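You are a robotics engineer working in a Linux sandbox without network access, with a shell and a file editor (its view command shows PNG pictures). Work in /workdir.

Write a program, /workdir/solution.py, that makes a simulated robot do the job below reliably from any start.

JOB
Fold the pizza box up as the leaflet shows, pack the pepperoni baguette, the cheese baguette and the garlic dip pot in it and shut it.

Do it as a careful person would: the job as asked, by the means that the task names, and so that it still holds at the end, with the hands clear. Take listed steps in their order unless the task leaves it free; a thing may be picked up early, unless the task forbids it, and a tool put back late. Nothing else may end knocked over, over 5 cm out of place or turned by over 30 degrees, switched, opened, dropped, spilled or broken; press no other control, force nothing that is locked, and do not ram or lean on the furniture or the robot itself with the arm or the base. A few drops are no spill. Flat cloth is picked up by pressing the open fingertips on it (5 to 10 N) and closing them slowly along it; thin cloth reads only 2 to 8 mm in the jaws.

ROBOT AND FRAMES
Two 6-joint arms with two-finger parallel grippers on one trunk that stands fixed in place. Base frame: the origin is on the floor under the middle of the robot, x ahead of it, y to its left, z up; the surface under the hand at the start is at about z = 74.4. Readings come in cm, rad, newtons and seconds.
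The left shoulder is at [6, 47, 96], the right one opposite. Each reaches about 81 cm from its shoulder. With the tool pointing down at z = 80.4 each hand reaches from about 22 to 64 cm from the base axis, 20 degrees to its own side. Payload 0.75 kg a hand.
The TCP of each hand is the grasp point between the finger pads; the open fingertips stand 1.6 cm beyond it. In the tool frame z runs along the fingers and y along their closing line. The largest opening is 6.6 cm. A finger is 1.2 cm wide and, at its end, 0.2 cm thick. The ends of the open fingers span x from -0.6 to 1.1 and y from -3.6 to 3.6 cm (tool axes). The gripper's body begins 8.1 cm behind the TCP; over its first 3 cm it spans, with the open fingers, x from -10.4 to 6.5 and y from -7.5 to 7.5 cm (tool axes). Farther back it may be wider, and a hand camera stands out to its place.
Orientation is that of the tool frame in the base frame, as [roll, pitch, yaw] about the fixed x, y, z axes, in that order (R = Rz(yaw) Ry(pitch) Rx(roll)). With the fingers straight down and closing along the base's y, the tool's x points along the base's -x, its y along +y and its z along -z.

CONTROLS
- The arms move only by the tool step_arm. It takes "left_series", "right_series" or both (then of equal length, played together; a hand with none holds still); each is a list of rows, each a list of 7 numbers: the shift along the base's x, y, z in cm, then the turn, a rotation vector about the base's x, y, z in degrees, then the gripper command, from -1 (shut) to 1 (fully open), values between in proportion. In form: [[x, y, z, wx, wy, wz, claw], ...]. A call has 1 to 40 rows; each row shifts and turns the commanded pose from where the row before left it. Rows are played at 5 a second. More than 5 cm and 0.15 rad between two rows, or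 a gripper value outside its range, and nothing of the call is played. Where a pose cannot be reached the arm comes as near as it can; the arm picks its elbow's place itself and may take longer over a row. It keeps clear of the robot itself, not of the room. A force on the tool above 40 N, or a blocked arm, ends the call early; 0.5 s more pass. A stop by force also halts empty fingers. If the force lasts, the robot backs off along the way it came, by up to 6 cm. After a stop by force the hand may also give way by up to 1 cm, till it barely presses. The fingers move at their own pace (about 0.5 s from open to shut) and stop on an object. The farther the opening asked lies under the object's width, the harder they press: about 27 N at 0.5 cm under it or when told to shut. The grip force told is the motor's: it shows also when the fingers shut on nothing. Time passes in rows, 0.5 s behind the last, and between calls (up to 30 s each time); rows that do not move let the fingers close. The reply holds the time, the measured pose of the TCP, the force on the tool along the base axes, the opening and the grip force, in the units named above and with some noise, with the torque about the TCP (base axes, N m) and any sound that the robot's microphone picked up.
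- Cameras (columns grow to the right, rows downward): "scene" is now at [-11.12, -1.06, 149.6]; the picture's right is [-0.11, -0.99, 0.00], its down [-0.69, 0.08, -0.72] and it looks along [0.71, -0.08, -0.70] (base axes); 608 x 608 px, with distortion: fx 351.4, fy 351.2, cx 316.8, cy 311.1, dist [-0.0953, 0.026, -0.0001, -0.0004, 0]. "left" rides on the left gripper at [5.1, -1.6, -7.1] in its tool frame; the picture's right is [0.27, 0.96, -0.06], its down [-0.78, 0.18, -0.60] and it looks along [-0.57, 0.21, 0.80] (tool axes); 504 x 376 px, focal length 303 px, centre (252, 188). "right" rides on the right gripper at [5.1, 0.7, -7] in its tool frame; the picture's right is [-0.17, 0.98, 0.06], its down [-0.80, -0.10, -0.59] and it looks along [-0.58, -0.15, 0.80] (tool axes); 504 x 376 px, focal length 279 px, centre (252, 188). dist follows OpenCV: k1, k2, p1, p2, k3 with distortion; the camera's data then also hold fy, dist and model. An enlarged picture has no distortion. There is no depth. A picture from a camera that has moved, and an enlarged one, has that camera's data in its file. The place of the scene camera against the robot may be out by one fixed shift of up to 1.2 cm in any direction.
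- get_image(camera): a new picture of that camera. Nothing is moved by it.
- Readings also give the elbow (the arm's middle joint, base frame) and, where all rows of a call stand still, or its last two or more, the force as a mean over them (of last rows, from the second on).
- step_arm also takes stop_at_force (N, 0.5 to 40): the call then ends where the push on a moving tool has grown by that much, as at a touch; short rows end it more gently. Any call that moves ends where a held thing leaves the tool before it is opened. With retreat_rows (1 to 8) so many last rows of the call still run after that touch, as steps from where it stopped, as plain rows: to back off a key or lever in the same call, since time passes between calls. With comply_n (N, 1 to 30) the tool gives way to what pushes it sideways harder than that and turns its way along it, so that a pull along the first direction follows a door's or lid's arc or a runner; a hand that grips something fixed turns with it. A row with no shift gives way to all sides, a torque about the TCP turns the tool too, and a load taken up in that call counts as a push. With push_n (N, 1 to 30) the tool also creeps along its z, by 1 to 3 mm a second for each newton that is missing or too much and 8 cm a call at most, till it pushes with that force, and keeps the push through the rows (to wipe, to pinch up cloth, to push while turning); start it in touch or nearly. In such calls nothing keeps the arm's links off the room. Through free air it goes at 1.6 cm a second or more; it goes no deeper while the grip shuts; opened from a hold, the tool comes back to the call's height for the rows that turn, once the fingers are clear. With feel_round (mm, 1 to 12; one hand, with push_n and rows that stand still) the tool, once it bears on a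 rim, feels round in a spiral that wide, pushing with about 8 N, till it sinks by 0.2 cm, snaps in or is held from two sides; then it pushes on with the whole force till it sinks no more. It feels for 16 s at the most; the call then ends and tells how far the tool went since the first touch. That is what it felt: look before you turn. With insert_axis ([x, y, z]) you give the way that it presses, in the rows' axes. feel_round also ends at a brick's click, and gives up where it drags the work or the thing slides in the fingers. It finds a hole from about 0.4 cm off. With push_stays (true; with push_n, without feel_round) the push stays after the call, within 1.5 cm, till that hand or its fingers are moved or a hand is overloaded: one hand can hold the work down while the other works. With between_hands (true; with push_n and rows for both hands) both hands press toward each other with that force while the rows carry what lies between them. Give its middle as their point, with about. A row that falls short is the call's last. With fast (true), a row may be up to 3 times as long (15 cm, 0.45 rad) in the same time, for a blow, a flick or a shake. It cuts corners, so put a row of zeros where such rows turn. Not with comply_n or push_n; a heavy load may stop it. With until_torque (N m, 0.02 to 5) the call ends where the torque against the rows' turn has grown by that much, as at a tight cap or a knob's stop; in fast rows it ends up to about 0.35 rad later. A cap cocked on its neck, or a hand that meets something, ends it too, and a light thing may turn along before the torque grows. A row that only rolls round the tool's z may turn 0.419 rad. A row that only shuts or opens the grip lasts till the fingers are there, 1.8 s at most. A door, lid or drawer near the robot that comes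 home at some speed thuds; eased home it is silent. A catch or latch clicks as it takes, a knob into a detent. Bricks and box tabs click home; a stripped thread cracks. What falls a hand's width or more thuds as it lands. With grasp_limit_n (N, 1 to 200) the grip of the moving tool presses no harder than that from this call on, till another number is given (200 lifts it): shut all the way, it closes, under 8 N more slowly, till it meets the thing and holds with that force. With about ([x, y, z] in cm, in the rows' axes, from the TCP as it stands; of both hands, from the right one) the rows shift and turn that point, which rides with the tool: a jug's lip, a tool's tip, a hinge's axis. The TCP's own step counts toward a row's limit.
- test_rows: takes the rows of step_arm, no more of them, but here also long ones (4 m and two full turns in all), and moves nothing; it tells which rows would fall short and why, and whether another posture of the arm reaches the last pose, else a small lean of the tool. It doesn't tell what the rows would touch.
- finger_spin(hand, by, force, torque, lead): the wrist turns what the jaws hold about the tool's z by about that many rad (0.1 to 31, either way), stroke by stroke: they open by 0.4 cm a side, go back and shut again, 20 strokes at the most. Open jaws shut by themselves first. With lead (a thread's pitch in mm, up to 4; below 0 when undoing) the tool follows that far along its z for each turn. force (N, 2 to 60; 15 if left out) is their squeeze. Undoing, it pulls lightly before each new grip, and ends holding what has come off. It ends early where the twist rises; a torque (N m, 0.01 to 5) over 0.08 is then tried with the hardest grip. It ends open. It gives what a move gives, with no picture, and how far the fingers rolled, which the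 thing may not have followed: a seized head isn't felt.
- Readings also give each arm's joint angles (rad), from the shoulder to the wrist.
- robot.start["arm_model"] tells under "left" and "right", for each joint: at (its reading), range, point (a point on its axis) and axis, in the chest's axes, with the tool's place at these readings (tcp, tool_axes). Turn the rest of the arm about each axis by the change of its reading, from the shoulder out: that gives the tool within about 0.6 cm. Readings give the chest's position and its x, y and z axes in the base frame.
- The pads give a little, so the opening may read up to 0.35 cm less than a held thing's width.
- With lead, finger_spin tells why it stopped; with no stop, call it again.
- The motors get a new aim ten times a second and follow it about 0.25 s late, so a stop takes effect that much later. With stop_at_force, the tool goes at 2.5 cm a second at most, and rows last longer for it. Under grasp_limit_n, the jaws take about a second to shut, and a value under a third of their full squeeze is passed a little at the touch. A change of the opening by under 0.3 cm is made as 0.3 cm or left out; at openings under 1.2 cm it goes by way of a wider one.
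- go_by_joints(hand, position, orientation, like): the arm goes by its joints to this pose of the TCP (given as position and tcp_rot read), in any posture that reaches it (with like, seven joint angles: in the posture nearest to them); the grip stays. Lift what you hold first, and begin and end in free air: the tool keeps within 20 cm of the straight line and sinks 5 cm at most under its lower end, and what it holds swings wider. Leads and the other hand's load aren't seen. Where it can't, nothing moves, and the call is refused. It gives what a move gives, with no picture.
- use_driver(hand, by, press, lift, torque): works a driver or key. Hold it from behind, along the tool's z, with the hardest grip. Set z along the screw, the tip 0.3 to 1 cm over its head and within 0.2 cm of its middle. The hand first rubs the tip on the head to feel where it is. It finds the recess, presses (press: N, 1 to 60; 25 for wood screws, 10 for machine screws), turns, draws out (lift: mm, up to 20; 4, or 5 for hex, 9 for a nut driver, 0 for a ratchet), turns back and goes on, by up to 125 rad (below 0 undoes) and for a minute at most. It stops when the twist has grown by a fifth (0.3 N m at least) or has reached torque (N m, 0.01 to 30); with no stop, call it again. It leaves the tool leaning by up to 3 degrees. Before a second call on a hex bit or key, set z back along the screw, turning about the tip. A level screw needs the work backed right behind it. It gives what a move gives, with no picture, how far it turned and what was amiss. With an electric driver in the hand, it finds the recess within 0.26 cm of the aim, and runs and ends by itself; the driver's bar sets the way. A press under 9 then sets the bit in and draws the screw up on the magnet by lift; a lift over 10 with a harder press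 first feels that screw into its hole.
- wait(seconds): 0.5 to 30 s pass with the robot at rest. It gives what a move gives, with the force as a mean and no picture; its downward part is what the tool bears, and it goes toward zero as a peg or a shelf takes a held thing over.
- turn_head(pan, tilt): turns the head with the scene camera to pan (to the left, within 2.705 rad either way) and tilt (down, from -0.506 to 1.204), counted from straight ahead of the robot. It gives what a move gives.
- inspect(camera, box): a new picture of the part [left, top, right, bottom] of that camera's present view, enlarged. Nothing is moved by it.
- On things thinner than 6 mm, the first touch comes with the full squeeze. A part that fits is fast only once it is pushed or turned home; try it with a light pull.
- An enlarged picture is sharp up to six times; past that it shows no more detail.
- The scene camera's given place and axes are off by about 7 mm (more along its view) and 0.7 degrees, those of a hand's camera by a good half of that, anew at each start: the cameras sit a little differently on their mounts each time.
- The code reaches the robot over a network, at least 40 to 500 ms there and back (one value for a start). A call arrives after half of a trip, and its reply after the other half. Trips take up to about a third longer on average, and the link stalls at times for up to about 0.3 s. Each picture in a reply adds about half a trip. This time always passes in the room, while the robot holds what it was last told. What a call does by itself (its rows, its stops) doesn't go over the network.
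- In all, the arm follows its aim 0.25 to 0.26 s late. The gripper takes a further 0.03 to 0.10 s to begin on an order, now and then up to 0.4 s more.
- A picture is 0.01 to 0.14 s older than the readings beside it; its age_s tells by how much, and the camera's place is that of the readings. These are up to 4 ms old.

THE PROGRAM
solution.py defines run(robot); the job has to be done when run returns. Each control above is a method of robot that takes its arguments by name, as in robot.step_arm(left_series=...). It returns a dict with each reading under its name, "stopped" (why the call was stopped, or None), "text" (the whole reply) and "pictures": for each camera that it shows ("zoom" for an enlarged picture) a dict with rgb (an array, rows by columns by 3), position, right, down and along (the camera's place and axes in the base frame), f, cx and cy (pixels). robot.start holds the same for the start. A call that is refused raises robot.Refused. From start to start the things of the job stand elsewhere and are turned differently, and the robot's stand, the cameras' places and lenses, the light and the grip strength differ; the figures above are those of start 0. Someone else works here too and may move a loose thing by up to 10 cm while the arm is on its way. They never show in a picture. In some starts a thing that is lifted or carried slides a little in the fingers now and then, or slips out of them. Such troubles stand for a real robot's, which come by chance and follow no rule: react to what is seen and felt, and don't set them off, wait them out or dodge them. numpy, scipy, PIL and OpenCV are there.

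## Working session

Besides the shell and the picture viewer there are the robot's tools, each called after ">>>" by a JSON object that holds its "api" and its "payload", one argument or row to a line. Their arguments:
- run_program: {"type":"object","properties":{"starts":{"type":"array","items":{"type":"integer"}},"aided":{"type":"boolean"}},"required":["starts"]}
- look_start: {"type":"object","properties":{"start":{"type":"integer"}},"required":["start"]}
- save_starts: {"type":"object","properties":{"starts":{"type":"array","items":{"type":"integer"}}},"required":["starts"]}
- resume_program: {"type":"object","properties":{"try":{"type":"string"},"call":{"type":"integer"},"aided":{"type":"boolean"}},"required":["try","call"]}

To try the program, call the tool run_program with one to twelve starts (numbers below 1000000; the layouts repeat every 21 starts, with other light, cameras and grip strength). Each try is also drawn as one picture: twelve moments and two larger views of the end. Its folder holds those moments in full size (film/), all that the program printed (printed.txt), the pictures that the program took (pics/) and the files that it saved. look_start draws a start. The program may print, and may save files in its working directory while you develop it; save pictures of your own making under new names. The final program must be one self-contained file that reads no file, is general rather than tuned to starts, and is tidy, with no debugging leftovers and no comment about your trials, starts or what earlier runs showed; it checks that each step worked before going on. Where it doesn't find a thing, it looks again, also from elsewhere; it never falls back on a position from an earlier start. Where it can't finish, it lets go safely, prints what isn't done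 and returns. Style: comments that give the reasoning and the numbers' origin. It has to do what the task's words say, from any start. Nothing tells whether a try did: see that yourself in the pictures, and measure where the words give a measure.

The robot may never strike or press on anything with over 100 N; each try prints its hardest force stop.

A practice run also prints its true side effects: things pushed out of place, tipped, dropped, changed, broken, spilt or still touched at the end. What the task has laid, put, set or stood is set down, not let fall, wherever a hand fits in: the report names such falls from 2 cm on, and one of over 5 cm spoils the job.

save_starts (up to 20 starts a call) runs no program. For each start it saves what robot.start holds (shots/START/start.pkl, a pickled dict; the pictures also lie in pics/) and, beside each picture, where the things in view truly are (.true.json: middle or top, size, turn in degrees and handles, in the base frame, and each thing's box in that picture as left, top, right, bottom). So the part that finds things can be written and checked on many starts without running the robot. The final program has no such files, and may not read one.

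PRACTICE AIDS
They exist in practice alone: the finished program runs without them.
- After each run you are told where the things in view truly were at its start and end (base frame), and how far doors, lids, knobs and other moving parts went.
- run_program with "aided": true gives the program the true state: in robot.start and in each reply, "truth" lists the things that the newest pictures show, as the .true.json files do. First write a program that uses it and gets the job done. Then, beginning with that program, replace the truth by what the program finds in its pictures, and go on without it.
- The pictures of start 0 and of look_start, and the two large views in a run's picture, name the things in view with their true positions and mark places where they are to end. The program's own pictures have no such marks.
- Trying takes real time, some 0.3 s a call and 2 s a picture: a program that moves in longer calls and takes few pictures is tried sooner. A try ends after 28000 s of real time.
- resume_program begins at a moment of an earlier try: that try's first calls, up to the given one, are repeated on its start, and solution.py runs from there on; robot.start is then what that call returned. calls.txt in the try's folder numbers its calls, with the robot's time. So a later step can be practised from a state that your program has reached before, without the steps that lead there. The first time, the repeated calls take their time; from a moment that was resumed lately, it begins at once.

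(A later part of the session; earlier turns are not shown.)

>>> {"api": "run_program", "payload": {
  "starts": [111,116,114,118,121,122],
  "aided": true
}}

```text
start 111: the program ran to its end; ended at 2333 s after 896 calls; force stops 1, the hardest at 40 N; side effects: none; picture: runs/066_start111/film.png
truly, at the start (base frame, cm): pizza box middle [49.4, -14.2, 74.5], turned 3.0 degrees; pepperoni baguette middle [47.4, -46.4, 75.7], turned 11.0 degrees; pizza box inside top [49.3, -14.0, 74.6], turned 3.0 degrees; cheese baguette middle [52.2, -53.0, 75.7], turned -159.0 degrees; garlic dip pot middle [53.8, 34.8, 75.5], turned -149.0 degrees; pizza box left front ear middle [37.6, -28.1, 74.5], turned to -0.0 degrees (shut 90.0, open 0.0); pizza box inner wall middle [50.4, -32.7, 74.5], turned to 0.0 degrees (shut 90.0, open 0.0); pizza box wall top middle [50.2, -30.0, 74.5], turned to 0.0 degrees (shut 90.0, open 0.0); pizza box front wall middle [50.1, -27.3, 74.5], turned to -0.0 degrees (shut 90.0, open 0.0); baking tray middle [48.4, -49.8, 74.8], turned -153.0 degrees; pizza box left side middle [36.8, -14.9, 74.5], turned to 0.0 degrees (shut 90.0, open 0.0); pizza box left back ear middle [36.1, -1.9, 74.5], turned to 0.0 degrees (shut 90.0, open 0.0); pizza box left lid wing middle [36.3, 11.1, 74.5], turned to 0.0 degrees (shut 90.0, open 0.0); pizza box right front ear middle [62.6, -26.7, 74.5], turned to -0.0 degrees (shut 90.0, open 0.0); pizza box back wall middle [48.6, -1.1, 74.5], turned to -0.0 degrees (shut 90.0, open 0.0); pizza box lid middle [47.9, 11.4, 74.5], turned to 0.0 degrees (shut 90.0, open 0.0)
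truly, at the end (base frame, cm): pizza box middle [40.5, -19.0, 74.5], turned 4.0 degrees; garlic dip pot middle [40.4, -12.3, 75.8], turned -133.0 degrees; baking tray middle [48.4, -49.8, 74.8], turned -153.0 degrees; pizza box wall top middle [41.3, -29.3, 79.3], turned to 85.5 degrees (shut 90.0, open 0.0); pizza box front wall middle [41.3, -29.6, 76.9], turned to 89.4 degrees (shut 90.0, open 0.0); pizza box inner wall middle [41.2, -28.9, 77.0], turned to 93.7 degrees (shut 90.0, open 0.0); pizza box lid flap middle [41.2, -28.4, 76.8], turned to 85.8 degrees (shut 90.0, open 0.0)
truly, parts that move: pizza box left front ear turns from 90 (shut) to 0 (open) degrees: -0 at the start, -11.2 to 172 on the way, 89.6 at the end; pizza box inner wall turns from 90 (shut) to 0 (open) degrees: 0 at the start, 0 to 109.8 on the way, 93.7 at the end; pizza box wall top turns from 90 (shut) to 0 (open) degrees: 0 at the start, -0.1 to 101.9 on the way, 85.5 at the end; pizza box front wall turns from 90 (shut) to 0 (open) degrees: -0 at the start, -1.6 to 90.8 on the way, 89.4 at the end; pizza box left side turns from 90 (shut) to 0 (open) degrees: 0 at the start, 0 to 139.9 on the way, 90.3 at the end; pizza box left back ear turns from 90 (shut) to 0 (open) degrees: 0 at the start, -11.2 to 172 on the way, 89.4 at the end; pizza box left lid wing turns from 90 (shut) to 0 (open) degrees: 0 at the start, 0 to 157.1 on the way, 92.3 at the end; pizza box right front ear turns from 90 (shut) to 0 (open) degrees: -0 at the start, -18.7 to 172 on the way, 89.6 at the end

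start 116: the program ran to its end; ended at 2294 s after 973 calls; force stops 1, the hardest at 40 N; side effects: none; picture: runs/066_start116/film.png
truly, at the start (base frame, cm): pizza box middle [36.1, -9.1, 73.5], turned -15.0 degrees; pepperoni baguette middle [33.3, -46.5, 74.6], turned -25.0 degrees; pizza box inside top [36.2, -9.0, 73.6], turned -15.0 degrees; cheese baguette middle [35.2, -39.5, 74.6], turned 163.0 degrees; garlic dip pot middle [27.7, 20.2, 74.5], turned 157.0 degrees; baking tray middle [34.0, -44.2, 73.8], turned -32.0 degrees; pizza box inner wall middle [31.4, -27.0, 73.5], turned to 0.0 degrees (shut 90.0, open 0.0); pizza box wall top middle [32.1, -24.4, 73.5], turned to 0.0 degrees (shut 90.0, open 0.0); pizza box right front ear middle [44.9, -25.1, 73.5], turned to -0.0 degrees (shut 90.0, open 0.0); pizza box front wall middle [32.8, -21.8, 73.5], turned to -0.0 degrees (shut 90.0, open 0.0); pizza box left back ear middle [27.3, 6.6, 73.5], turned to 0.0 degrees (shut 90.0, open 0.0); pizza box left side middle [24.0, -5.9, 73.5], turned to 0.0 degrees (shut 90.0, open 0.0); pizza box back wall middle [39.4, 3.5, 73.5], turned to -0.0 degrees (shut 90.0, open 0.0); pizza box left lid wing middle [31.5, 18.9, 73.5], turned to 0.0 degrees (shut 90.0, open 0.0); pizza box right side middle [48.3, -12.3, 73.5], turned to 0.0 degrees (shut 90.0, open 0.0); pizza box lid middle [42.6, 15.7, 73.5], turned to 0.0 degrees (shut 90.0, open 0.0)
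truly, at the end (base frame, cm): pizza box middle [42.1, -19.7, 73.5], turned -1.0 degrees; pepperoni baguette middle [46.5, -21.1, 74.5], turned -99.0 degrees; pizza box inside top [42.1, -19.5, 73.6], turned -1.0 degrees; cheese baguette middle [37.7, -20.9, 74.5], turned 96.0 degrees; garlic dip pot middle [42.5, -13.4, 74.8], turned 175.0 degrees; baking tray middle [34.0, -44.2, 73.9], turned -32.0 degrees; pizza box wall top middle [41.9, -30.1, 78.3], turned to 87.3 degrees (shut 90.0, open 0.0); pizza box front wall middle [41.9, -30.4, 75.9], turned to 89.4 degrees (shut 90.0, open 0.0); pizza box inner wall middle [41.9, -29.7, 76.0], turned to 91.9 degrees (shut 90.0, open 0.0); pizza box left side middle [31.9, -19.5, 75.9], turned to 89.7 degrees (shut 90.0, open 0.0)
truly, parts that move: pizza box inner wall turns from 90 (shut) to 0 (open) degrees: 0 at the start, 0 to 109.7 on the way, 91.9 at the end; pizza box wall top turns from 90 (shut) to 0 (open) degrees: 0 at the start, 0 to 103.3 on the way, 87.3 at the end; pizza box right front ear turns from 90 (shut) to 0 (open) degrees: -0 at the start, -26 to 172 on the way, 89.6 at the end; pizza box front wall turns from 90 (shut) to 0 (open) degrees: -0 at the start, -2.4 to 90.8 on the way, 89.4 at the end; pizza box left back ear turns from 90 (shut) to 0 (open) degrees: 0 at the start, -1.7 to 172 on the way, 91.7 at the end; pizza box left side turns from 90 (shut) to 0 (open) degrees: 0 at the start, 0 to 135.1 on the way, 89.7 at the end; pizza box back wall turns from 90 (shut) to 0 (open) degrees: -0 at the start, -3.7 to 90.7 on the way, 38.3 at the end; pizza box left lid wing turns from 90 (shut) to 0 (open) degrees: 0 at the start, 0 to 157.2 on the way, 91.8 at the end

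start 114: the program ran to its end; ended at 1763 s after 806 calls; force stops 1, the hardest at 40 N; side effects: none; picture: runs/066_start114/film.png
truly, at the start (base frame, cm): pizza box middle [42.9, -2.8, 74.4], turned 1.0 degrees; pepperoni baguette middle [55.3, -37.5, 75.6], turned 64.0 degrees; pizza box inside top [42.9, -2.6, 74.5], turned 1.0 degrees; cheese baguette middle [58.1, -49.3, 75.6], turned -127.0 degrees; garlic dip pot middle [58.8, 42.0, 75.4], turned 92.0 degrees; pizza box left back ear middle [30.1, 10.0, 74.4], turned to 0.0 degrees (shut 90.0, open 0.0); pizza box left side middle [30.4, -3.0, 74.4], turned to 0.0 degrees (shut 90.0, open 0.0); pizza box back wall middle [42.7, 10.3, 74.4], turned to -0.0 degrees (shut 90.0, open 0.0); pizza box inner wall middle [43.3, -21.3, 74.4], turned to 0.0 degrees (shut 90.0, open 0.0); pizza box left front ear middle [30.7, -16.3, 74.4], turned to -0.0 degrees (shut 90.0, open 0.0); pizza box wall top middle [43.3, -18.6, 74.4], turned to 0.0 degrees (shut 90.0, open 0.0); pizza box front wall middle [43.2, -15.8, 74.4], turned to -0.0 degrees (shut 90.0, open 0.0); pizza box left lid wing middle [30.8, 22.9, 74.4], turned to 0.0 degrees (shut 90.0, open 0.0); pizza box lid middle [42.4, 22.9, 74.4], turned to 0.0 degrees (shut 90.0, open 0.0); pizza box right back ear middle [55.2, 10.5, 74.4], turned to 0.0 degrees (shut 90.0, open 0.0); pizza box right side middle [55.5, -2.5, 74.4], turned to 0.0 degrees (shut 90.0, open 0.0)
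truly, at the end (base frame, cm): garlic dip pot middle [40.1, -11.0, 75.7], turned 108.0 degrees; pizza box wall top middle [40.8, -27.4, 79.2], turned to 86.8 degrees (shut 90.0, open 0.0); pizza box front wall middle [40.9, -27.7, 76.8], turned to 89.4 degrees (shut 90.0, open 0.0); pizza box inner wall middle [40.8, -27.0, 76.9], turned to 92.4 degrees (shut 90.0, open 0.0); baking tray middle [56.1, -43.1, 74.8], turned 36.0 degrees; pizza box lid flap middle [40.8, -26.6, 76.7], turned to 85.8 degrees (shut 90.0, open 0.0)
truly, parts that move: pizza box left back ear turns from 90 (shut) to 0 (open) degrees: 0 at the start, -2.2 to 172 on the way, 89.4 at the end; pizza box left side turns from 90 (shut) to 0 (open) degrees: 0 at the start, 0 to 135.5 on the way, 90 at the end; pizza box back wall turns from 90 (shut) to 0 (open) degrees: -0 at the start, -2.7 to 90.7 on the way, 87.5 at the end; pizza box inner wall turns from 90 (shut) to 0 (open) degrees: 0 at the start, 0 to 108.8 on the way, 92.4 at the end; pizza box left front ear turns from 90 (shut) to 0 (open) degrees: -0 at the start, -2.2 to 172 on the way, 89.6 at the end; pizza box wall top turns from 90 (shut) to 0 (open) degrees: 0 at the start, 0 to 104.1 on the way, 86.8 at the end; pizza box front wall turns from 90 (shut) to 0 (open) degrees: -0 at the start, -1.6 to 91.4 on the way, 89.4 at the end; pizza box left lid wing turns from 90 (shut) to 0 (open) degrees: 0 at the start, 0 to 161.1 on the way, 93.9 at the end

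start 118: the program ran to its end; ended at 715 s after 470 calls; force stops 8, the hardest at 40 N; side effects: none; picture: runs/066_start118/film.png
truly, at the start (base frame, cm): pizza box middle [42.5, -9.9, 73.4], turned 30.0 degrees; pepperoni baguette middle [43.2, -41.0, 74.6], turned 31.0 degrees; pizza box inside top [42.4, -9.7, 73.6], turned 30.0 degrees; cheese baguette middle [49.6, -48.3, 74.6], turned 55.0 degrees; garlic dip pot middle [35.3, 44.9, 74.6], turned 150.0 degrees; baking tray middle [45.3, -44.9, 73.8], turned 58.0 degrees; pizza box left front ear middle [38.1, -27.6, 73.4], turned to -0.0 degrees (shut 90.0, open 0.0); pizza box inner wall middle [51.6, -26.0, 73.4], turned to 0.0 degrees (shut 90.0, open 0.0); pizza box wall top middle [50.3, -23.6, 73.4], turned to 0.0 degrees (shut 90.0, open 0.0); pizza box back wall middle [36.0, 1.5, 73.4], turned to -0.0 degrees (shut 90.0, open 0.0); pizza box lid middle [29.8, 12.4, 73.4], turned to 0.0 degrees (shut 90.0, open 0.0); pizza box left back ear middle [25.1, -4.8, 73.4], turned to 0.0 degrees (shut 90.0, open 0.0); pizza box left lid wing middle [19.5, 6.9, 73.4], turned to 0.0 degrees (shut 90.0, open 0.0); pizza box front wall middle [48.9, -21.3, 73.4], turned to -0.0 degrees (shut 90.0, open 0.0); pizza box right lid wing middle [39.7, 18.4, 73.4], turned to 0.0 degrees (shut 90.0, open 0.0); pizza box right back ear middle [46.9, 7.6, 73.4], turned to 0.0 degrees (shut 90.0, open 0.0)
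truly, at the end (base frame, cm): pizza box middle [43.6, -9.1, 73.5], turned 29.0 degrees; pepperoni baguette middle [43.2, -41.0, 74.6], turned 31.0 degrees; pizza box inside top [43.5, -9.0, 73.6], turned 29.0 degrees; cheese baguette middle [49.6, -48.3, 74.6], turned 55.0 degrees; garlic dip pot middle [35.3, 44.9, 74.6], turned 150.0 degrees; pizza box lid flap middle [25.1, 23.7, 73.4], turned to 0.0 degrees (shut 90.0, open 0.0); pizza box right lid wing middle [41.0, 19.2, 73.5], turned to 0.0 degrees (shut 90.0, open 0.0); pizza box lid middle [31.0, 13.2, 73.4], turned to -0.0 degrees (shut 90.0, open 0.0); baking tray middle [45.3, -44.9, 73.8], turned 58.0 degrees; pizza box left lid wing middle [20.7, 7.8, 73.5], turned to 0.0 degrees (shut 90.0, open 0.0); pizza box right back ear middle [48.1, 8.4, 73.5], turned to 0.0 degrees (shut 90.0, open 0.0); pizza box left front ear middle [39.1, -26.8, 73.5], turned to 0.0 degrees (shut 90.0, open 0.0); pizza box back wall middle [37.2, 2.2, 73.5], turned to 0.0 degrees (shut 90.0, open 0.0)
truly, parts that move: pizza box left front ear turns from 90 (shut) to 0 (open) degrees: -0 at the start, -0 to -0 on the way, 0 at the end; pizza box inner wall turns from 90 (shut) to 0 (open) degrees: 0 at the start, 0 to 0 on the way, -0 at the end; pizza box wall top turns from 90 (shut) to 0 (open) degrees: 0 at the start, 0 to 0.1 on the way, 0.1 at the end; pizza box back wall turns from 90 (shut) to 0 (open) degrees: -0 at the start, -0 to -0 on the way, 0 at the end; pizza box lid turns from 90 (shut) to 0 (open) degrees: 0 at the start, 0 to 0 on the way, -0 at the end; pizza box left back ear turns from 90 (shut) to 0 (open) degrees: 0 at the start, 0 to 0.1 on the way, 0.1 at the end; pizza box left lid wing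 turns from 90 (shut) to 0 (open) degrees: 0 at the start, 0 to 0 on the way, 0 at the end; pizza box front wall turns from 90 (shut) to 0 (open) degrees: -0 at the start, -0 to -0 on the way, 0 at the end

start 121: the program ran to its end; ended at 2113 s after 821 calls; force stops 1, the hardest at 40 N; side effects: none; picture: runs/066_start121/film.png
truly, at the start (base frame, cm): pizza box middle [47.1, -10.6, 74.4], turned 2.0 degrees; pepperoni baguette middle [36.9, -42.8, 75.6], turned 71.0 degrees; pizza box inside top [47.1, -10.4, 74.6], turned 2.0 degrees; cheese baguette middle [45.4, -47.8, 75.6], turned 33.0 degrees; garlic dip pot middle [62.5, 28.5, 75.5], turned -72.0 degrees; pizza box left back ear middle [34.1, 1.9, 74.4], turned to 0.0 degrees (shut 90.0, open 0.0); pizza box left lid wing middle [34.5, 14.9, 74.4], turned to 0.0 degrees (shut 90.0, open 0.0); pizza box left front ear middle [35.0, -24.3, 74.4], turned to -0.0 degrees (shut 90.0, open 0.0); pizza box left side middle [34.5, -11.1, 74.4], turned to 0.0 degrees (shut 90.0, open 0.0); pizza box back wall middle [46.6, 2.5, 74.4], turned to -0.0 degrees (shut 90.0, open 0.0); pizza box wall top middle [47.7, -26.4, 74.4], turned to 0.0 degrees (shut 90.0, open 0.0); pizza box lid middle [46.1, 15.0, 74.4], turned to 0.0 degrees (shut 90.0, open 0.0); pizza box front wall middle [47.6, -23.7, 74.4], turned to -0.0 degrees (shut 90.0, open 0.0); pizza box inner wall middle [47.8, -29.1, 74.4], turned to 0.0 degrees (shut 90.0, open 0.0); baking tray middle [41.4, -46.5, 74.7], turned -108.0 degrees; pizza box lid flap middle [45.7, 27.1, 74.4], turned to 0.0 degrees (shut 90.0, open 0.0)
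truly, at the end (base frame, cm): pizza box middle [41.3, -19.0, 74.4], turned 4.0 degrees; garlic dip pot middle [41.2, -12.7, 75.8], turned -55.0 degrees; baking tray middle [41.4, -46.5, 74.7], turned -108.0 degrees; pizza box wall top middle [42.1, -29.3, 79.2], turned to 87.3 degrees (shut 90.0, open 0.0); pizza box front wall middle [42.1, -29.6, 76.8], turned to 89.4 degrees (shut 90.0, open 0.0); pizza box inner wall middle [42.0, -28.9, 76.9], turned to 91.8 degrees (shut 90.0, open 0.0); pizza box lid flap middle [42.0, -28.5, 76.8], turned to 86.0 degrees (shut 90.0, open 0.0)
truly, parts that move: pizza box left back ear turns from 90 (shut) to 0 (open) degrees: 0 at the start, -6.6 to 172 on the way, 89.4 at the end; pizza box left lid wing turns from 90 (shut) to 0 (open) degrees: 0 at the start, 0 to 161.1 on the way, 94.3 at the end; pizza box left front ear turns from 90 (shut) to 0 (open) degrees: -0 at the start, -6.7 to 172 on the way, 89.6 at the end; pizza box left side turns from 90 (shut) to 0 (open) degrees: 0 at the start, 0 to 137.7 on the way, 89.6 at the end; pizza box back wall turns from 90 (shut) to 0 (open) degrees: -0 at the start, -1 to 90.7 on the way, 87.5 at the end; pizza box wall top turns from 90 (shut) to 0 (open) degrees: 0 at the start, -0.1 to 103.2 on the way, 87.3 at the end; pizza box lid turns from 90 (shut) to 0 (open) degrees: 0 at the start, -3.4 to 93.7 on the way, 93.7 at the end; pizza box front wall turns from 90 (shut) to 0 (open) degrees: -0 at the start, -2.5 to 90.7 on the way, 89.4 at the end

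start 122: the program ran to its end; ended at 2180 s after 890 calls; force stops 1, the hardest at 40 N; side effects: none; picture: runs/066_start122/film.png
truly, at the start (base frame, cm): pizza box middle [37.5, -6.8, 73.4], turned 32.0 degrees; pepperoni baguette middle [58.6, -43.0, 74.5], turned 100.0 degrees; pizza box inside top [37.4, -6.7, 73.5], turned 32.0 degrees; cheese baguette middle [67.6, -46.7, 74.5], turned -129.0 degrees; garlic dip pot middle [38.7, 40.4, 74.5], turned 98.0 degrees; pizza box left front ear middle [33.8, -24.7, 73.4], turned to 0.0 degrees (shut 90.0, open 0.0); pizza box inner wall middle [47.3, -22.5, 73.4], turned to 0.0 degrees (shut 90.0, open 0.0); pizza box wall top middle [45.8, -20.2, 73.4], turned to -0.0 degrees (shut 90.0, open 0.0); pizza box front wall middle [44.4, -17.9, 73.4], turned to -0.0 degrees (shut 90.0, open 0.0); pizza box left side middle [26.8, -13.5, 73.4], turned to 0.0 degrees (shut 90.0, open 0.0); pizza box back wall middle [30.5, 4.3, 73.4], turned to -0.0 degrees (shut 90.0, open 0.0); pizza box right front ear middle [55.1, -11.4, 73.4], turned to -0.0 degrees (shut 90.0, open 0.0); pizza box lid middle [23.9, 14.9, 73.4], turned to 0.0 degrees (shut 90.0, open 0.0); pizza box right back ear middle [41.2, 10.9, 73.4], turned to 0.0 degrees (shut 90.0, open 0.0); pizza box right lid wing middle [33.5, 21.4, 73.4], turned to 0.0 degrees (shut 90.0, open 0.0); baking tray middle [62.6, -44.4, 73.8], turned 61.0 degrees
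truly, at the end (base frame, cm): garlic dip pot middle [40.3, -12.0, 74.8], turned 113.0 degrees; pizza box wall top middle [40.2, -29.0, 78.2], turned to 85.1 degrees (shut 90.0, open 0.0); pizza box front wall middle [40.2, -29.3, 75.8], turned to 89.4 degrees (shut 90.0, open 0.0); pizza box inner wall middle [40.2, -28.6, 75.9], turned to 94.0 degrees (shut 90.0, open 0.0); pizza box lid flap middle [40.1, -28.2, 75.8], turned to 86.2 degrees (shut 90.0, open 0.0)
truly, parts that move: pizza box left front ear turns from 90 (shut) to 0 (open) degrees: 0 at the start, -7.5 to 172 on the way, 89.6 at the end; pizza box inner wall turns from 90 (shut) to 0 (open) degrees: 0 at the start, 0 to 108.9 on the way, 94 at the end; pizza box wall top turns from 90 (shut) to 0 (open) degrees: -0 at the start, -0.1 to 102.3 on the way, 85.1 at the end; pizza box front wall turns from 90 (shut) to 0 (open) degrees: -0 at the start, -1.5 to 90.8 on the way, 89.4 at the end; pizza box left side turns from 90 (shut) to 0 (open) degrees: 0 at the start, 0 to 138.1 on the way, 90.6 at the end; pizza box back wall turns from 90 (shut) to 0 (open) degrees: -0 at the start, -0.5 to 90.8 on the way, 87.5 at the end; pizza box right front ear turns from 90 (shut) to 0 (open) degrees: -0 at the start, -15.2 to 172 on the way, 89.6 at the end; pizza box lid turns from 90 (shut) to 0 (open) degrees: 0 at the start, -3.8 to 93.5 on the way, 93.5 at the end
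```

```bash
cd /workdir && python3 lg.py 066 | sed 's/drag_box [-0-9.,]* /D/g'; for s in 116 118; do cat runs/066_start$s/printed.txt | tail -3; done
```

```text
## 066_start111 
  food 54,35:4.6/0.54 48,-45:5.6/0.76 53,-52:6.1/0.40 =(50,-14,3) cal l 7 0.99 = cal r 7 1.00 
  @56 D=(43,-9,1) @76 raise_ear = feR=10(12) @96 D=(48,-11,0) @114 c_near_side = sL=24(24) feR=26(27) @139 f_side -1 = sL=84(83) @160 flatten_ear =(48,-10,-3) feR=6(8) @171 D=(42,-9,-1) @190 c_far_side = sR=19(22) @210 f_side 1 = sR=86(85) feR=7(-2) 
  @233 f_ear -1 -1 = sL=82(84) feL=96(94) @256 f_ear 1 -1 = sR=81(79) feR=92(94) @279 f_ear -1 1 = sL=82(84) beL=96(94) @302 f_ear 1 1 =(42,-9,-4) sR=81(79) beR=96(96) @325 D=(43,-9,3) @342 stand_side_up 1 = sR=87(85) 
  @359 D=(40,-5,-0) @377 c_front_wall = fw=11(12) @397 D=(44,-9,1) @415 c_top_strip = fw=15(17) top=63(60) @440 roll_front_over !464 STOP-r-force !468 click, click = fw=90(90) top=81(80) in=20(99) 
  @475 c_wing 1 = bw=1(2) wR=16(17) @495 D=(42,-15,-0) bw=-0(1) @513 f_wing 1 = bw=0(1) wR=103(102) @535 D=(47,-21,-0) bw=-0(1) @554 c_wing -1 = bw=1(2) wL=16(16) @574 f_wing -1 =(47,-22,-1) bw=-0(1) wL=92(92) @596 c_back_wall = bw=13(14) @618 f_flap =(47,-23,-1) bw=11(12) flap=64(63) @639 D=(42,-9,-1) bw=-0(1) @662 D=(42,-17,4) bw=0(2) @681 c_back_wall = bw=13(14) @701 D=(42,-9,0) bw=-0(1) @721 D=(42,-18,4) bw=2(3) @742 c_back_wall = bw=12(14) 
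  @767 put_in pepperoni (([4.9, -27.8]), -85, 5.6) -8.0 = @793 put_in cheese (([9.1, -34.6]), -75, 6.2) 8.0 = @819 put_in garlic dip pot (([16.3, 52.9]), -78, 4.6) 0 = 
  @842 close_lid chose raise_lid l [] 1 strain 3.8 chose tuck_lid_in r [] 1 strain 0.7 = bw=88(88) lid=91(94) # The box is folded, packed and shut. END 896 t=2332 sL=90 sR=91 feL=90 feR=90 beL=89 beR=90 fw=89 top=86 in=94 bw=88 lid=94 wL=92 wR=101 flap=86
## 066_start114 
  food 59,41:4.9/0.52 56,-37:6.0/0.77 58,-49:6.2/0.47 =(44,-3,1) cal l 7 1.00 = cal r 7 0.99 @55 D=(42,-8,0) 
  @75 raise_ear = feR=12(14) @95 D=(44,-7,0) @112 D= @129 D= @146 c_near_side = sL=22(23) feR=24(27) @171 f_side -1 = sL=80(81) @192 flatten_ear = feR=6(8) @203 c_far_side =(44,-6,0) sR=20(21) @223 f_side 1 = sR=81(80) 
  @244 f_ear -1 -1 = sL=78(80) feL=92(92) @267 f_ear 1 -1 = sR=78(77) feR=92(91) @290 f_ear -1 1 = sL=82(80) beL=92(92) @313 f_ear 1 1 !329 STOP-r-force !330 STOP-l-held =(48,-10,17) sR=82(80) beR=96(96) @338 D=(45,-9,8) @358 D=(44,-7,4) @376 stand_side_up 1 = sR=82(80) 
  @393 c_front_wall = fw=11(12) @413 c_top_strip = fw=20(21) top=64(61) @437 roll_front_over !459 click, click = fw=90(90) top=81(81) in=20(98) 
  @466 c_wing 1 =(44,-8,3) bw=0(1) wR=14(16) @486 f_wing 1 = bw=0(0) wR=100(98) @507 D=(45,-15,4) bw=0(1) @526 c_wing -1 = bw=-0(1) wL=16(17) @546 f_wing -1 =(46,-16,2) bw=0(0) wL=94(94) @567 c_back_wall = bw=13(14) @587 f_flap = bw=10(12) flap=67(65) @608 D=(42,-11,-0) bw=0(2) @628 D=(41,-17,4) bw=0(2) @647 c_back_wall = bw=13(14) 
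  @673 put_in pepperoni (([13.9, -21.5]), -30, 6.0) -8.0 = @698 put_in cheese (([15.8, -33.4]), -41, 6.2) 8.0 = @727 put_in garlic dip pot (([22.9, 57.6]), -65, 4.8) 0 = 
  @753 close_lid chose tuck_lid_in r [] 1 strain 0.6 = bw=88(88) lid=91(94) # The box is folded, packed and shut. END 806 t=1763 sL=90 sR=90 feL=90 feR=90 beL=89 beR=89 fw=89 top=87 in=92 bw=88 lid=94 wL=94 wR=98 flap=86
## 066_start116 
  food 26,19:4.3/0.49 32,-46:5.4/0.89 33,-39:5.3/0.39 82,36:6.1/0.78 =(35,-9,-15) cal l 7 0.93 = cal r 7 1.01 @55 D=(42,-9,-9) = cal l 14 0.96 = cal r 14 0.99 
  @123 raise_ear = feR=8(9) @142 D=(44,-9,-5) @159 c_near_side = sL=24(24) feR=26(26) @184 f_side -1 = sL=80(80) @204 flatten_ear = feR=6(8) @215 D=(44,4,-4) @236 c_far_side = sR=18(19) @256 D=(42,1,-11) @274 f_side 1 =(42,1,-14) sR=88(87) feR=7(-3) beR=1(-11) 
  @296 f_ear -1 -1 = sL=82(81) feL=92(93) @319 f_ear 1 -1 = sR=85(84) feR=96(92) @342 D=(43,1,-9) @359 f_ear -1 1 = sL=82(81) beL=92(92) @382 f_ear 1 1 = sR=78(77) beR=96(95) @405 stand_side_up 1 = sR=89(87) 
  @424 c_front_wall = fw=12(12) @444 D=(42,-9,-8) @464 c_top_strip = fw=16(18) top=64(60) @488 D=(45,-3,-4) @507 roll_front_over !531 STOP-r-force !534 click, click = fw=90(90) top=81(82) in=20(98) 
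  @541 D=(45,-17,-0) bw=0(1) @562 c_wing 1 = bw=1(5) wR=14(16) @582 f_wing 1 = bw=0(1) wR=96(94) @604 c_wing -1 = bw=0(0) wL=16(18) @626 f_wing -1 =(46,-19,-1) bw=0(0) wL=92(92) @648 c_back_wall = bw=12(13) @669 f_flap = bw=10(12) flap=76(74) @690 D=(42,-7,-5) bw=0(1) @712 D=(41,-17,-4) bw=0(2) @732 c_back_wall = bw=13(14) @752 D=(42,-7,-5) bw=0(1) @773 D=(41,-17,-4) bw=0(2) @793 c_back_wall = bw=13(14) 
  @818 put_in pepperoni (([-6.6, -29.8]), 68, 5.3) -8.0 = @844 put_in cheese (([-5.4, -22.6]), 77, 5.3) 8.0 = @868 put_in garlic dip pot (([-17.1, 36.2]), 88, 4.3) 0 chose put_in l [40, 0, 15, 0] 1 strain 0.7 = 
  @894 close_lid chose raise_lid l [] -1 strain 4.6 !921 REACH-l joint 6 at i # Letting go and looking again: something keeps the lid from going up. !923 REACH-l joint 6 at i !924 REACH-l joint 6 at i = bw=89(90) lid=35(32) @925 close_lid chose raise_lid l [] -1 strain 5.2 !944 REACH-l joint 6 at i # Letting go and looking again: something keeps the lid from going up. !946 REACH-l joint 6 at i !947 REACH-l joint 6 at i =(41,-18,-3) bw=78(88) lid=43(31) @948 close_lid chose raise_lid l [] 1 strain 6.8 !968 REACH-l joint 2 at i # Letting go and looking again: something keeps the lid from going up. !971 REACH-l the arm is s =(41,-20,-1) bw=40(38) lid=19(22) # Stopped: the lid does not stay shut Not done: shutting the box. END 973 t=2294 sL=90 sR=91 feL=90 feR=90 beL=92 beR=94 fw=89 top=87 in=92 bw=38 lid=22 wL=92 wR=94 flap=74
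## 066_start118 
  food 35,46:4.4/0.38 43,-39:5.5/0.76 49,-46:6.0/0.37 82,47:5.6/0.83 !15 REACH-l joint 6 at i !18 REACH-l joint 4 at i !21 REACH-l joint 6 at i !24 REACH-l the arm woul !27 REACH-l joint 4 at i !30 REACH-l joint 4 at i =(42,-8,30) cal l 7 0.88 !48 REACH-r the arm woul !54 REACH-l joint 4 at i = cal r 7 0.88 @56 D!62 REACH-l joint 4 at i !63 REACH-l joint 4 at i # RETRY left hand does not get to its place. !68 REACH-l joint 4 at i = @70 D!76 REACH-l joint 4 at i !77 REACH-l joint 4, 6 a # RETRY left hand does not get to its place. !82 REACH-l joint 4 at i = @84 D!90 REACH-l joint 4 at i !91 REACH-l joint 4, 6 a # RETRY left hand does not get to its place. !96 REACH-l joint 4 at i = @98 D!104 REACH-l joint 4 at i !105 REACH-l joint 4, 6 a # RETRY left hand does not get to its place. !110 REACH-l joint 4 at i = 
  @112 D!118 REACH-l joint 4 at i !119 REACH-l joint 4, 6 a # RETRY left hand does not get to its place. !124 REACH-l joint 4 at i = @126 D!132 REACH-l joint 4, 6 a !133 REACH-l joint 4, 6 a # RETRY left hand does not get to its place. !138 REACH-l joint 4 at i = @140 D!146 REACH-l joint 4 at i !147 REACH-l joint 4, 6 a # RETRY left hand does not get to its place. !152 REACH-l joint 4 at i = @154 D!160 REACH-l joint 4 at i !161 REACH-l joint 4, 6 a # RETRY left hand does not get to its place. !166 REACH-l joint 4 at i = @167 raise_ear !184 REACH-l joint 4, 6 a = feR=10(12) @186 D!192 REACH-l joint 4, 6 a !193 REACH-l joint 4, 6 a # RETRY left hand does not get to its place. !198 REACH-l joint 4 at i = @200 D!206 REACH-l joint 4, 6 a !207 REACH-l joint 4, 6 a # RETRY left hand does not get to its place. !212 REACH-l joint 4 at i = @214 D!220 REACH-l joint 4 at i !221 REACH-l joint 4, 6 a # RETRY left hand does not get to its place. !226 REACH-l joint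 4 at i = @228 D!234 REACH-l joint 4, 6 a !235 REACH-l joint 4, 6 a # RETRY left hand does not get to its place. !240 REACH-l joint 4 at i = @241 c_near_side chose c_near_side r [] 1 strain 11.7 !247 STOP-r-force !247 REACH-r joint 2 at i !249 STOP-r-force !249 REACH-r joint 2 at i # RETRY right hand does not get to its place. !252 REACH-r joint 2 at i !255 REACH-l joint 4 at i = sL=3(0) feR=10(12) @257 D!263 REACH-l joint 4 at i !264 REACH-l joint 4 at i # RETRY left hand does not get to its place. !269 REACH-l joint 4 at i = @271 D!277 REACH-l joint 4 at i !278 REACH-l joint 4, 6 a # RETRY left hand does not get to its place. !283 REACH-l joint 4 at i = @285 D!291 REACH-l joint 4, 6 a !292 REACH-l joint 4, 6 a # RETRY left hand does not get to its place. !297 REACH-l joint 4 at i = @299 D!305 REACH-l joint 4, 6 a !306 REACH-l joint 4, 6 a # RETRY left hand does not get to its place. !311 REACH-l joint 4, 6 a = @312 c_near_side chose c_near_side r [] 1 strain 11.9 !318 STOP-r-force !318 REACH-r joint 2 at i !320 STOP-r-force # RETRY right hand does not get to its place. !323 REACH-r the arm is s !326 REACH-l joint 4 at i = sL=3(0) feR=10(12) @328 D!334 REACH-l joint 4 at i !335 REACH-l joint 4 at i # RETRY left hand does not get to its place. !340 REACH-l joint 4 at i = @342 D!348 REACH-l joint 4 at i !349 REACH-l joint 4, 6 a # RETRY left hand does not get to its place. !354 REACH-l joint 4 at i = @356 D!362 REACH-l joint 4 at i !363 REACH-l joint 4, 6 a # RETRY left hand does not get to its place. !368 REACH-l joint 4, 6 a = @370 D!376 REACH-l joint 4, 6 a !377 REACH-l joint 4, 6 a # RETRY left hand does not get to its place. !382 REACH-l joint 4 at i = @383 c_near_side chose c_near_side r [] 1 strain 12.2 !389 STOP-r-force !389 REACH-r joint 2 at i !391 STOP-r-force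 # RETRY right hand does not get to its place. !397 REACH-l joint 4 at i = sL=5(0) feR=12(12) @399 D!405 REACH-l joint 4 at i !406 REACH-l joint 4 at i # RETRY left hand does not get to its place. !411 REACH-l joint 4 at i = @413 D!419 REACH-l joint 4 at i !420 REACH-l joint 4, 6 a # RETRY left hand does not get to its place. !425 REACH-l joint 4 at i = @427 D!433 REACH-l joint 4 at i !434 REACH-l joint 4, 6 a # RETRY left hand does not get to its place. !439 REACH-l joint 4, 6 a = @441 D!447 REACH-l joint 4, 6 a !448 REACH-l joint 4, 6 a # RETRY left hand does not get to its place. !453 REACH-l joint 4 at i = @454 c_near_side chose c_near_side r [] 1 strain 12.5 !460 STOP-r-force !462 REACH-r joint 2 at i # RETRY right hand does not get to its place. !463 STOP-r-force !465 REACH-r the arm is s !468 REACH-l joint 4 at i =(43,-8,29) sL=5(0) feR=12(12) !470 REACH-l joint 4 at i # Stopped: the near side stays at 5 degrees Not done: folding the sides up, turning the ears in, rolling the front wall over, folding the lid's wings and flap, packing, shutting the box. END 470 t=715 sL=0 sR=-0 feL=0 feR=12 beL=0 beR=0 fw=0 top=0 in=-0 bw=0 lid=-0 wL=0 wR=0 flap=0
## 066_start121 
  food 61,29:4.5/0.41 36,-41:5.8/0.90 44,-46:6.1/0.42 =(46,-10,2) cal l 7 1.00 = cal r 7 1.00 @55 D=(43,-11,-2) 
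  @74 raise_ear = feR=10(14) @94 c_near_side = sL=24(24) feR=24(27) @118 f_side -1 =(44,-10,-3) sL=82(82) @140 flatten_ear = feR=6(8) @151 D=(39,-7,-1) @170 c_far_side = sR=17(22) @190 f_side 1 = sR=86(85) feR=7(-3) beR=1(-7) 
  @212 f_ear -1 -1 = sL=82(82) feL=96(95) @235 f_ear 1 -1 = sR=78(77) feR=92(92) @258 f_ear -1 1 = sL=82(82) beL=96(93) @281 f_ear 1 1 = sR=77(76) beR=96(95) @304 stand_side_up 1 = sR=87(85) 
  @322 c_front_wall =(38,-7,-4) fw=10(12) @342 c_top_strip = fw=24(20) top=56(60) @367 roll_front_over !390 STOP-r-force !390 click, click = fw=90(90) top=81(80) in=20(99) 
  @398 D=(42,-10,1) bw=0(1) @416 c_wing 1 = bw=1(2) wR=14(17) @436 f_wing 1 = bw=0(1) wR=102(101) @459 D=(42,-15,4) bw=0(1) @477 c_wing -1 = bw=0(2) wL=16(16) @497 f_wing -1 =(42,-17,1) bw=0(0) wL=94(95) @520 c_back_wall = bw=12(13) @540 f_flap = bw=10(12) flap=63(61) @562 D=(42,-9,4) bw=0(1) @582 D=(40,-18,4) bw=1(2) @601 c_back_wall = bw=12(14) @621 D=(42,-9,4) bw=0(1) @643 D=(41,-18,4) bw=1(2) @663 c_back_wall = bw=13(14) 
  @688 put_in pepperoni (([-6 , -23.8]), -20, 5.8) -8.0 = @716 put_in cheese (([2.2, -29]), -61, 6.1) 8.0 = @743 put_in garlic dip pot (([23.4, 46.2]), -43, 4.5) 0 = 
  @768 close_lid chose raise_lid l [] 1 strain 2.7 chose tuck_lid_in r [] 1 strain 1.0 = bw=88(88) lid=91(94) # The box is folded, packed and shut. END 821 t=2112 sL=90 sR=91 feL=90 feR=90 beL=89 beR=90 fw=89 top=87 in=92 bw=88 lid=94 wL=94 wR=100 flap=86
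## 066_start122 
  food 39,39:4.2/0.51 59,-43:5.9/1.00 68,-47:6.4/0.64 82,32:7.0/1.00 !23 REACH-l the arm woul =(38,-7,32) cal l 7 0.77 !47 REACH-r the arm woul = cal r 7 0.81 
  @56 raise_ear = feR=10(13) @75 Dchose drag_box l [10, 10] 1 strain 3.9 !83 REACH-l the arm woul !84 REACH-l the arm woul =(37,-12,23) @98 Dchose drag_box l [10, 30] 1 strain 3.0 =(42,-11,6) @119 D=(42,-11,1) @136 c_near_side = sL=24(24) feR=26(27) @162 f_side -1 = sL=82(82) @183 flatten_ear = feR=4(8) @194 c_far_side =(42,-10,-0) sR=21(23) @215 f_side 1 =(42,-10,-3) sR=85(84) 
  @237 f_ear -1 -1 = sL=82(82) feL=92(93) @260 f_ear 1 -1 = sR=77(76) feR=92(92) @283 f_ear -1 1 = sL=82(83) beL=96(94) @306 f_ear 1 1 = sR=81(77) beR=96(97) @329 stand_side_up 1 = sR=85(84) 
  @347 c_front_wall =(40,-10,-5) fw=10(13) @367 c_top_strip = fw=16(19) top=63(60) @391 roll_front_over !410 STOP-r-held !415 STOP-r-force !424 click, click = fw=90(90) top=81(81) in=20(98) 
  @431 D=(42,-11,-0) bw=0(1) @449 c_wing 1 = bw=1(2) wR=16(18) @469 f_wing 1 = bw=1(2) wR=99(97) @490 D=(45,-15,4) bw=0(1) @510 c_wing -1 = bw=1(2) wL=16(16) @532 f_wing -1 = bw=-0(0) wL=88(89) @553 f_wing -1 =(46,-16,2) bw=0(0) wL=96(97) @573 D=(41,-19,-0) bw=1(2) @592 c_back_wall = bw=13(14) @613 f_flap = bw=11(12) flap=75(73) @634 D=(42,-9,-7) bw=0(1) @655 D=(41,-19,-0) bw=0(2) @675 c_back_wall = bw=14(15) @695 D=(42,-9,-8) bw=0(1) @716 D=(41,-19,-0) bw=1(2) @736 c_back_wall = bw=14(15) 
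  @761 put_in pepperoni (([18.5, -24.1]), 13, 5.9) -8.0 = @789 put_in cheese (([27.5, -27.6]), -38, 6.5) 8.0 = @814 put_in garlic dip pot (([-2.1, 59.1]), -64, 4.3) 0 = 
  @837 close_lid chose raise_lid l [] 1 strain 1.0 = bw=88(88) lid=91(94) # The box is folded, packed and shut. END 890 t=2180 sL=91 sR=91 feL=90 feR=90 beL=90 beR=91 fw=89 top=85 in=94 bw=88 lid=94 wL=97 wR=97 flap=86
```

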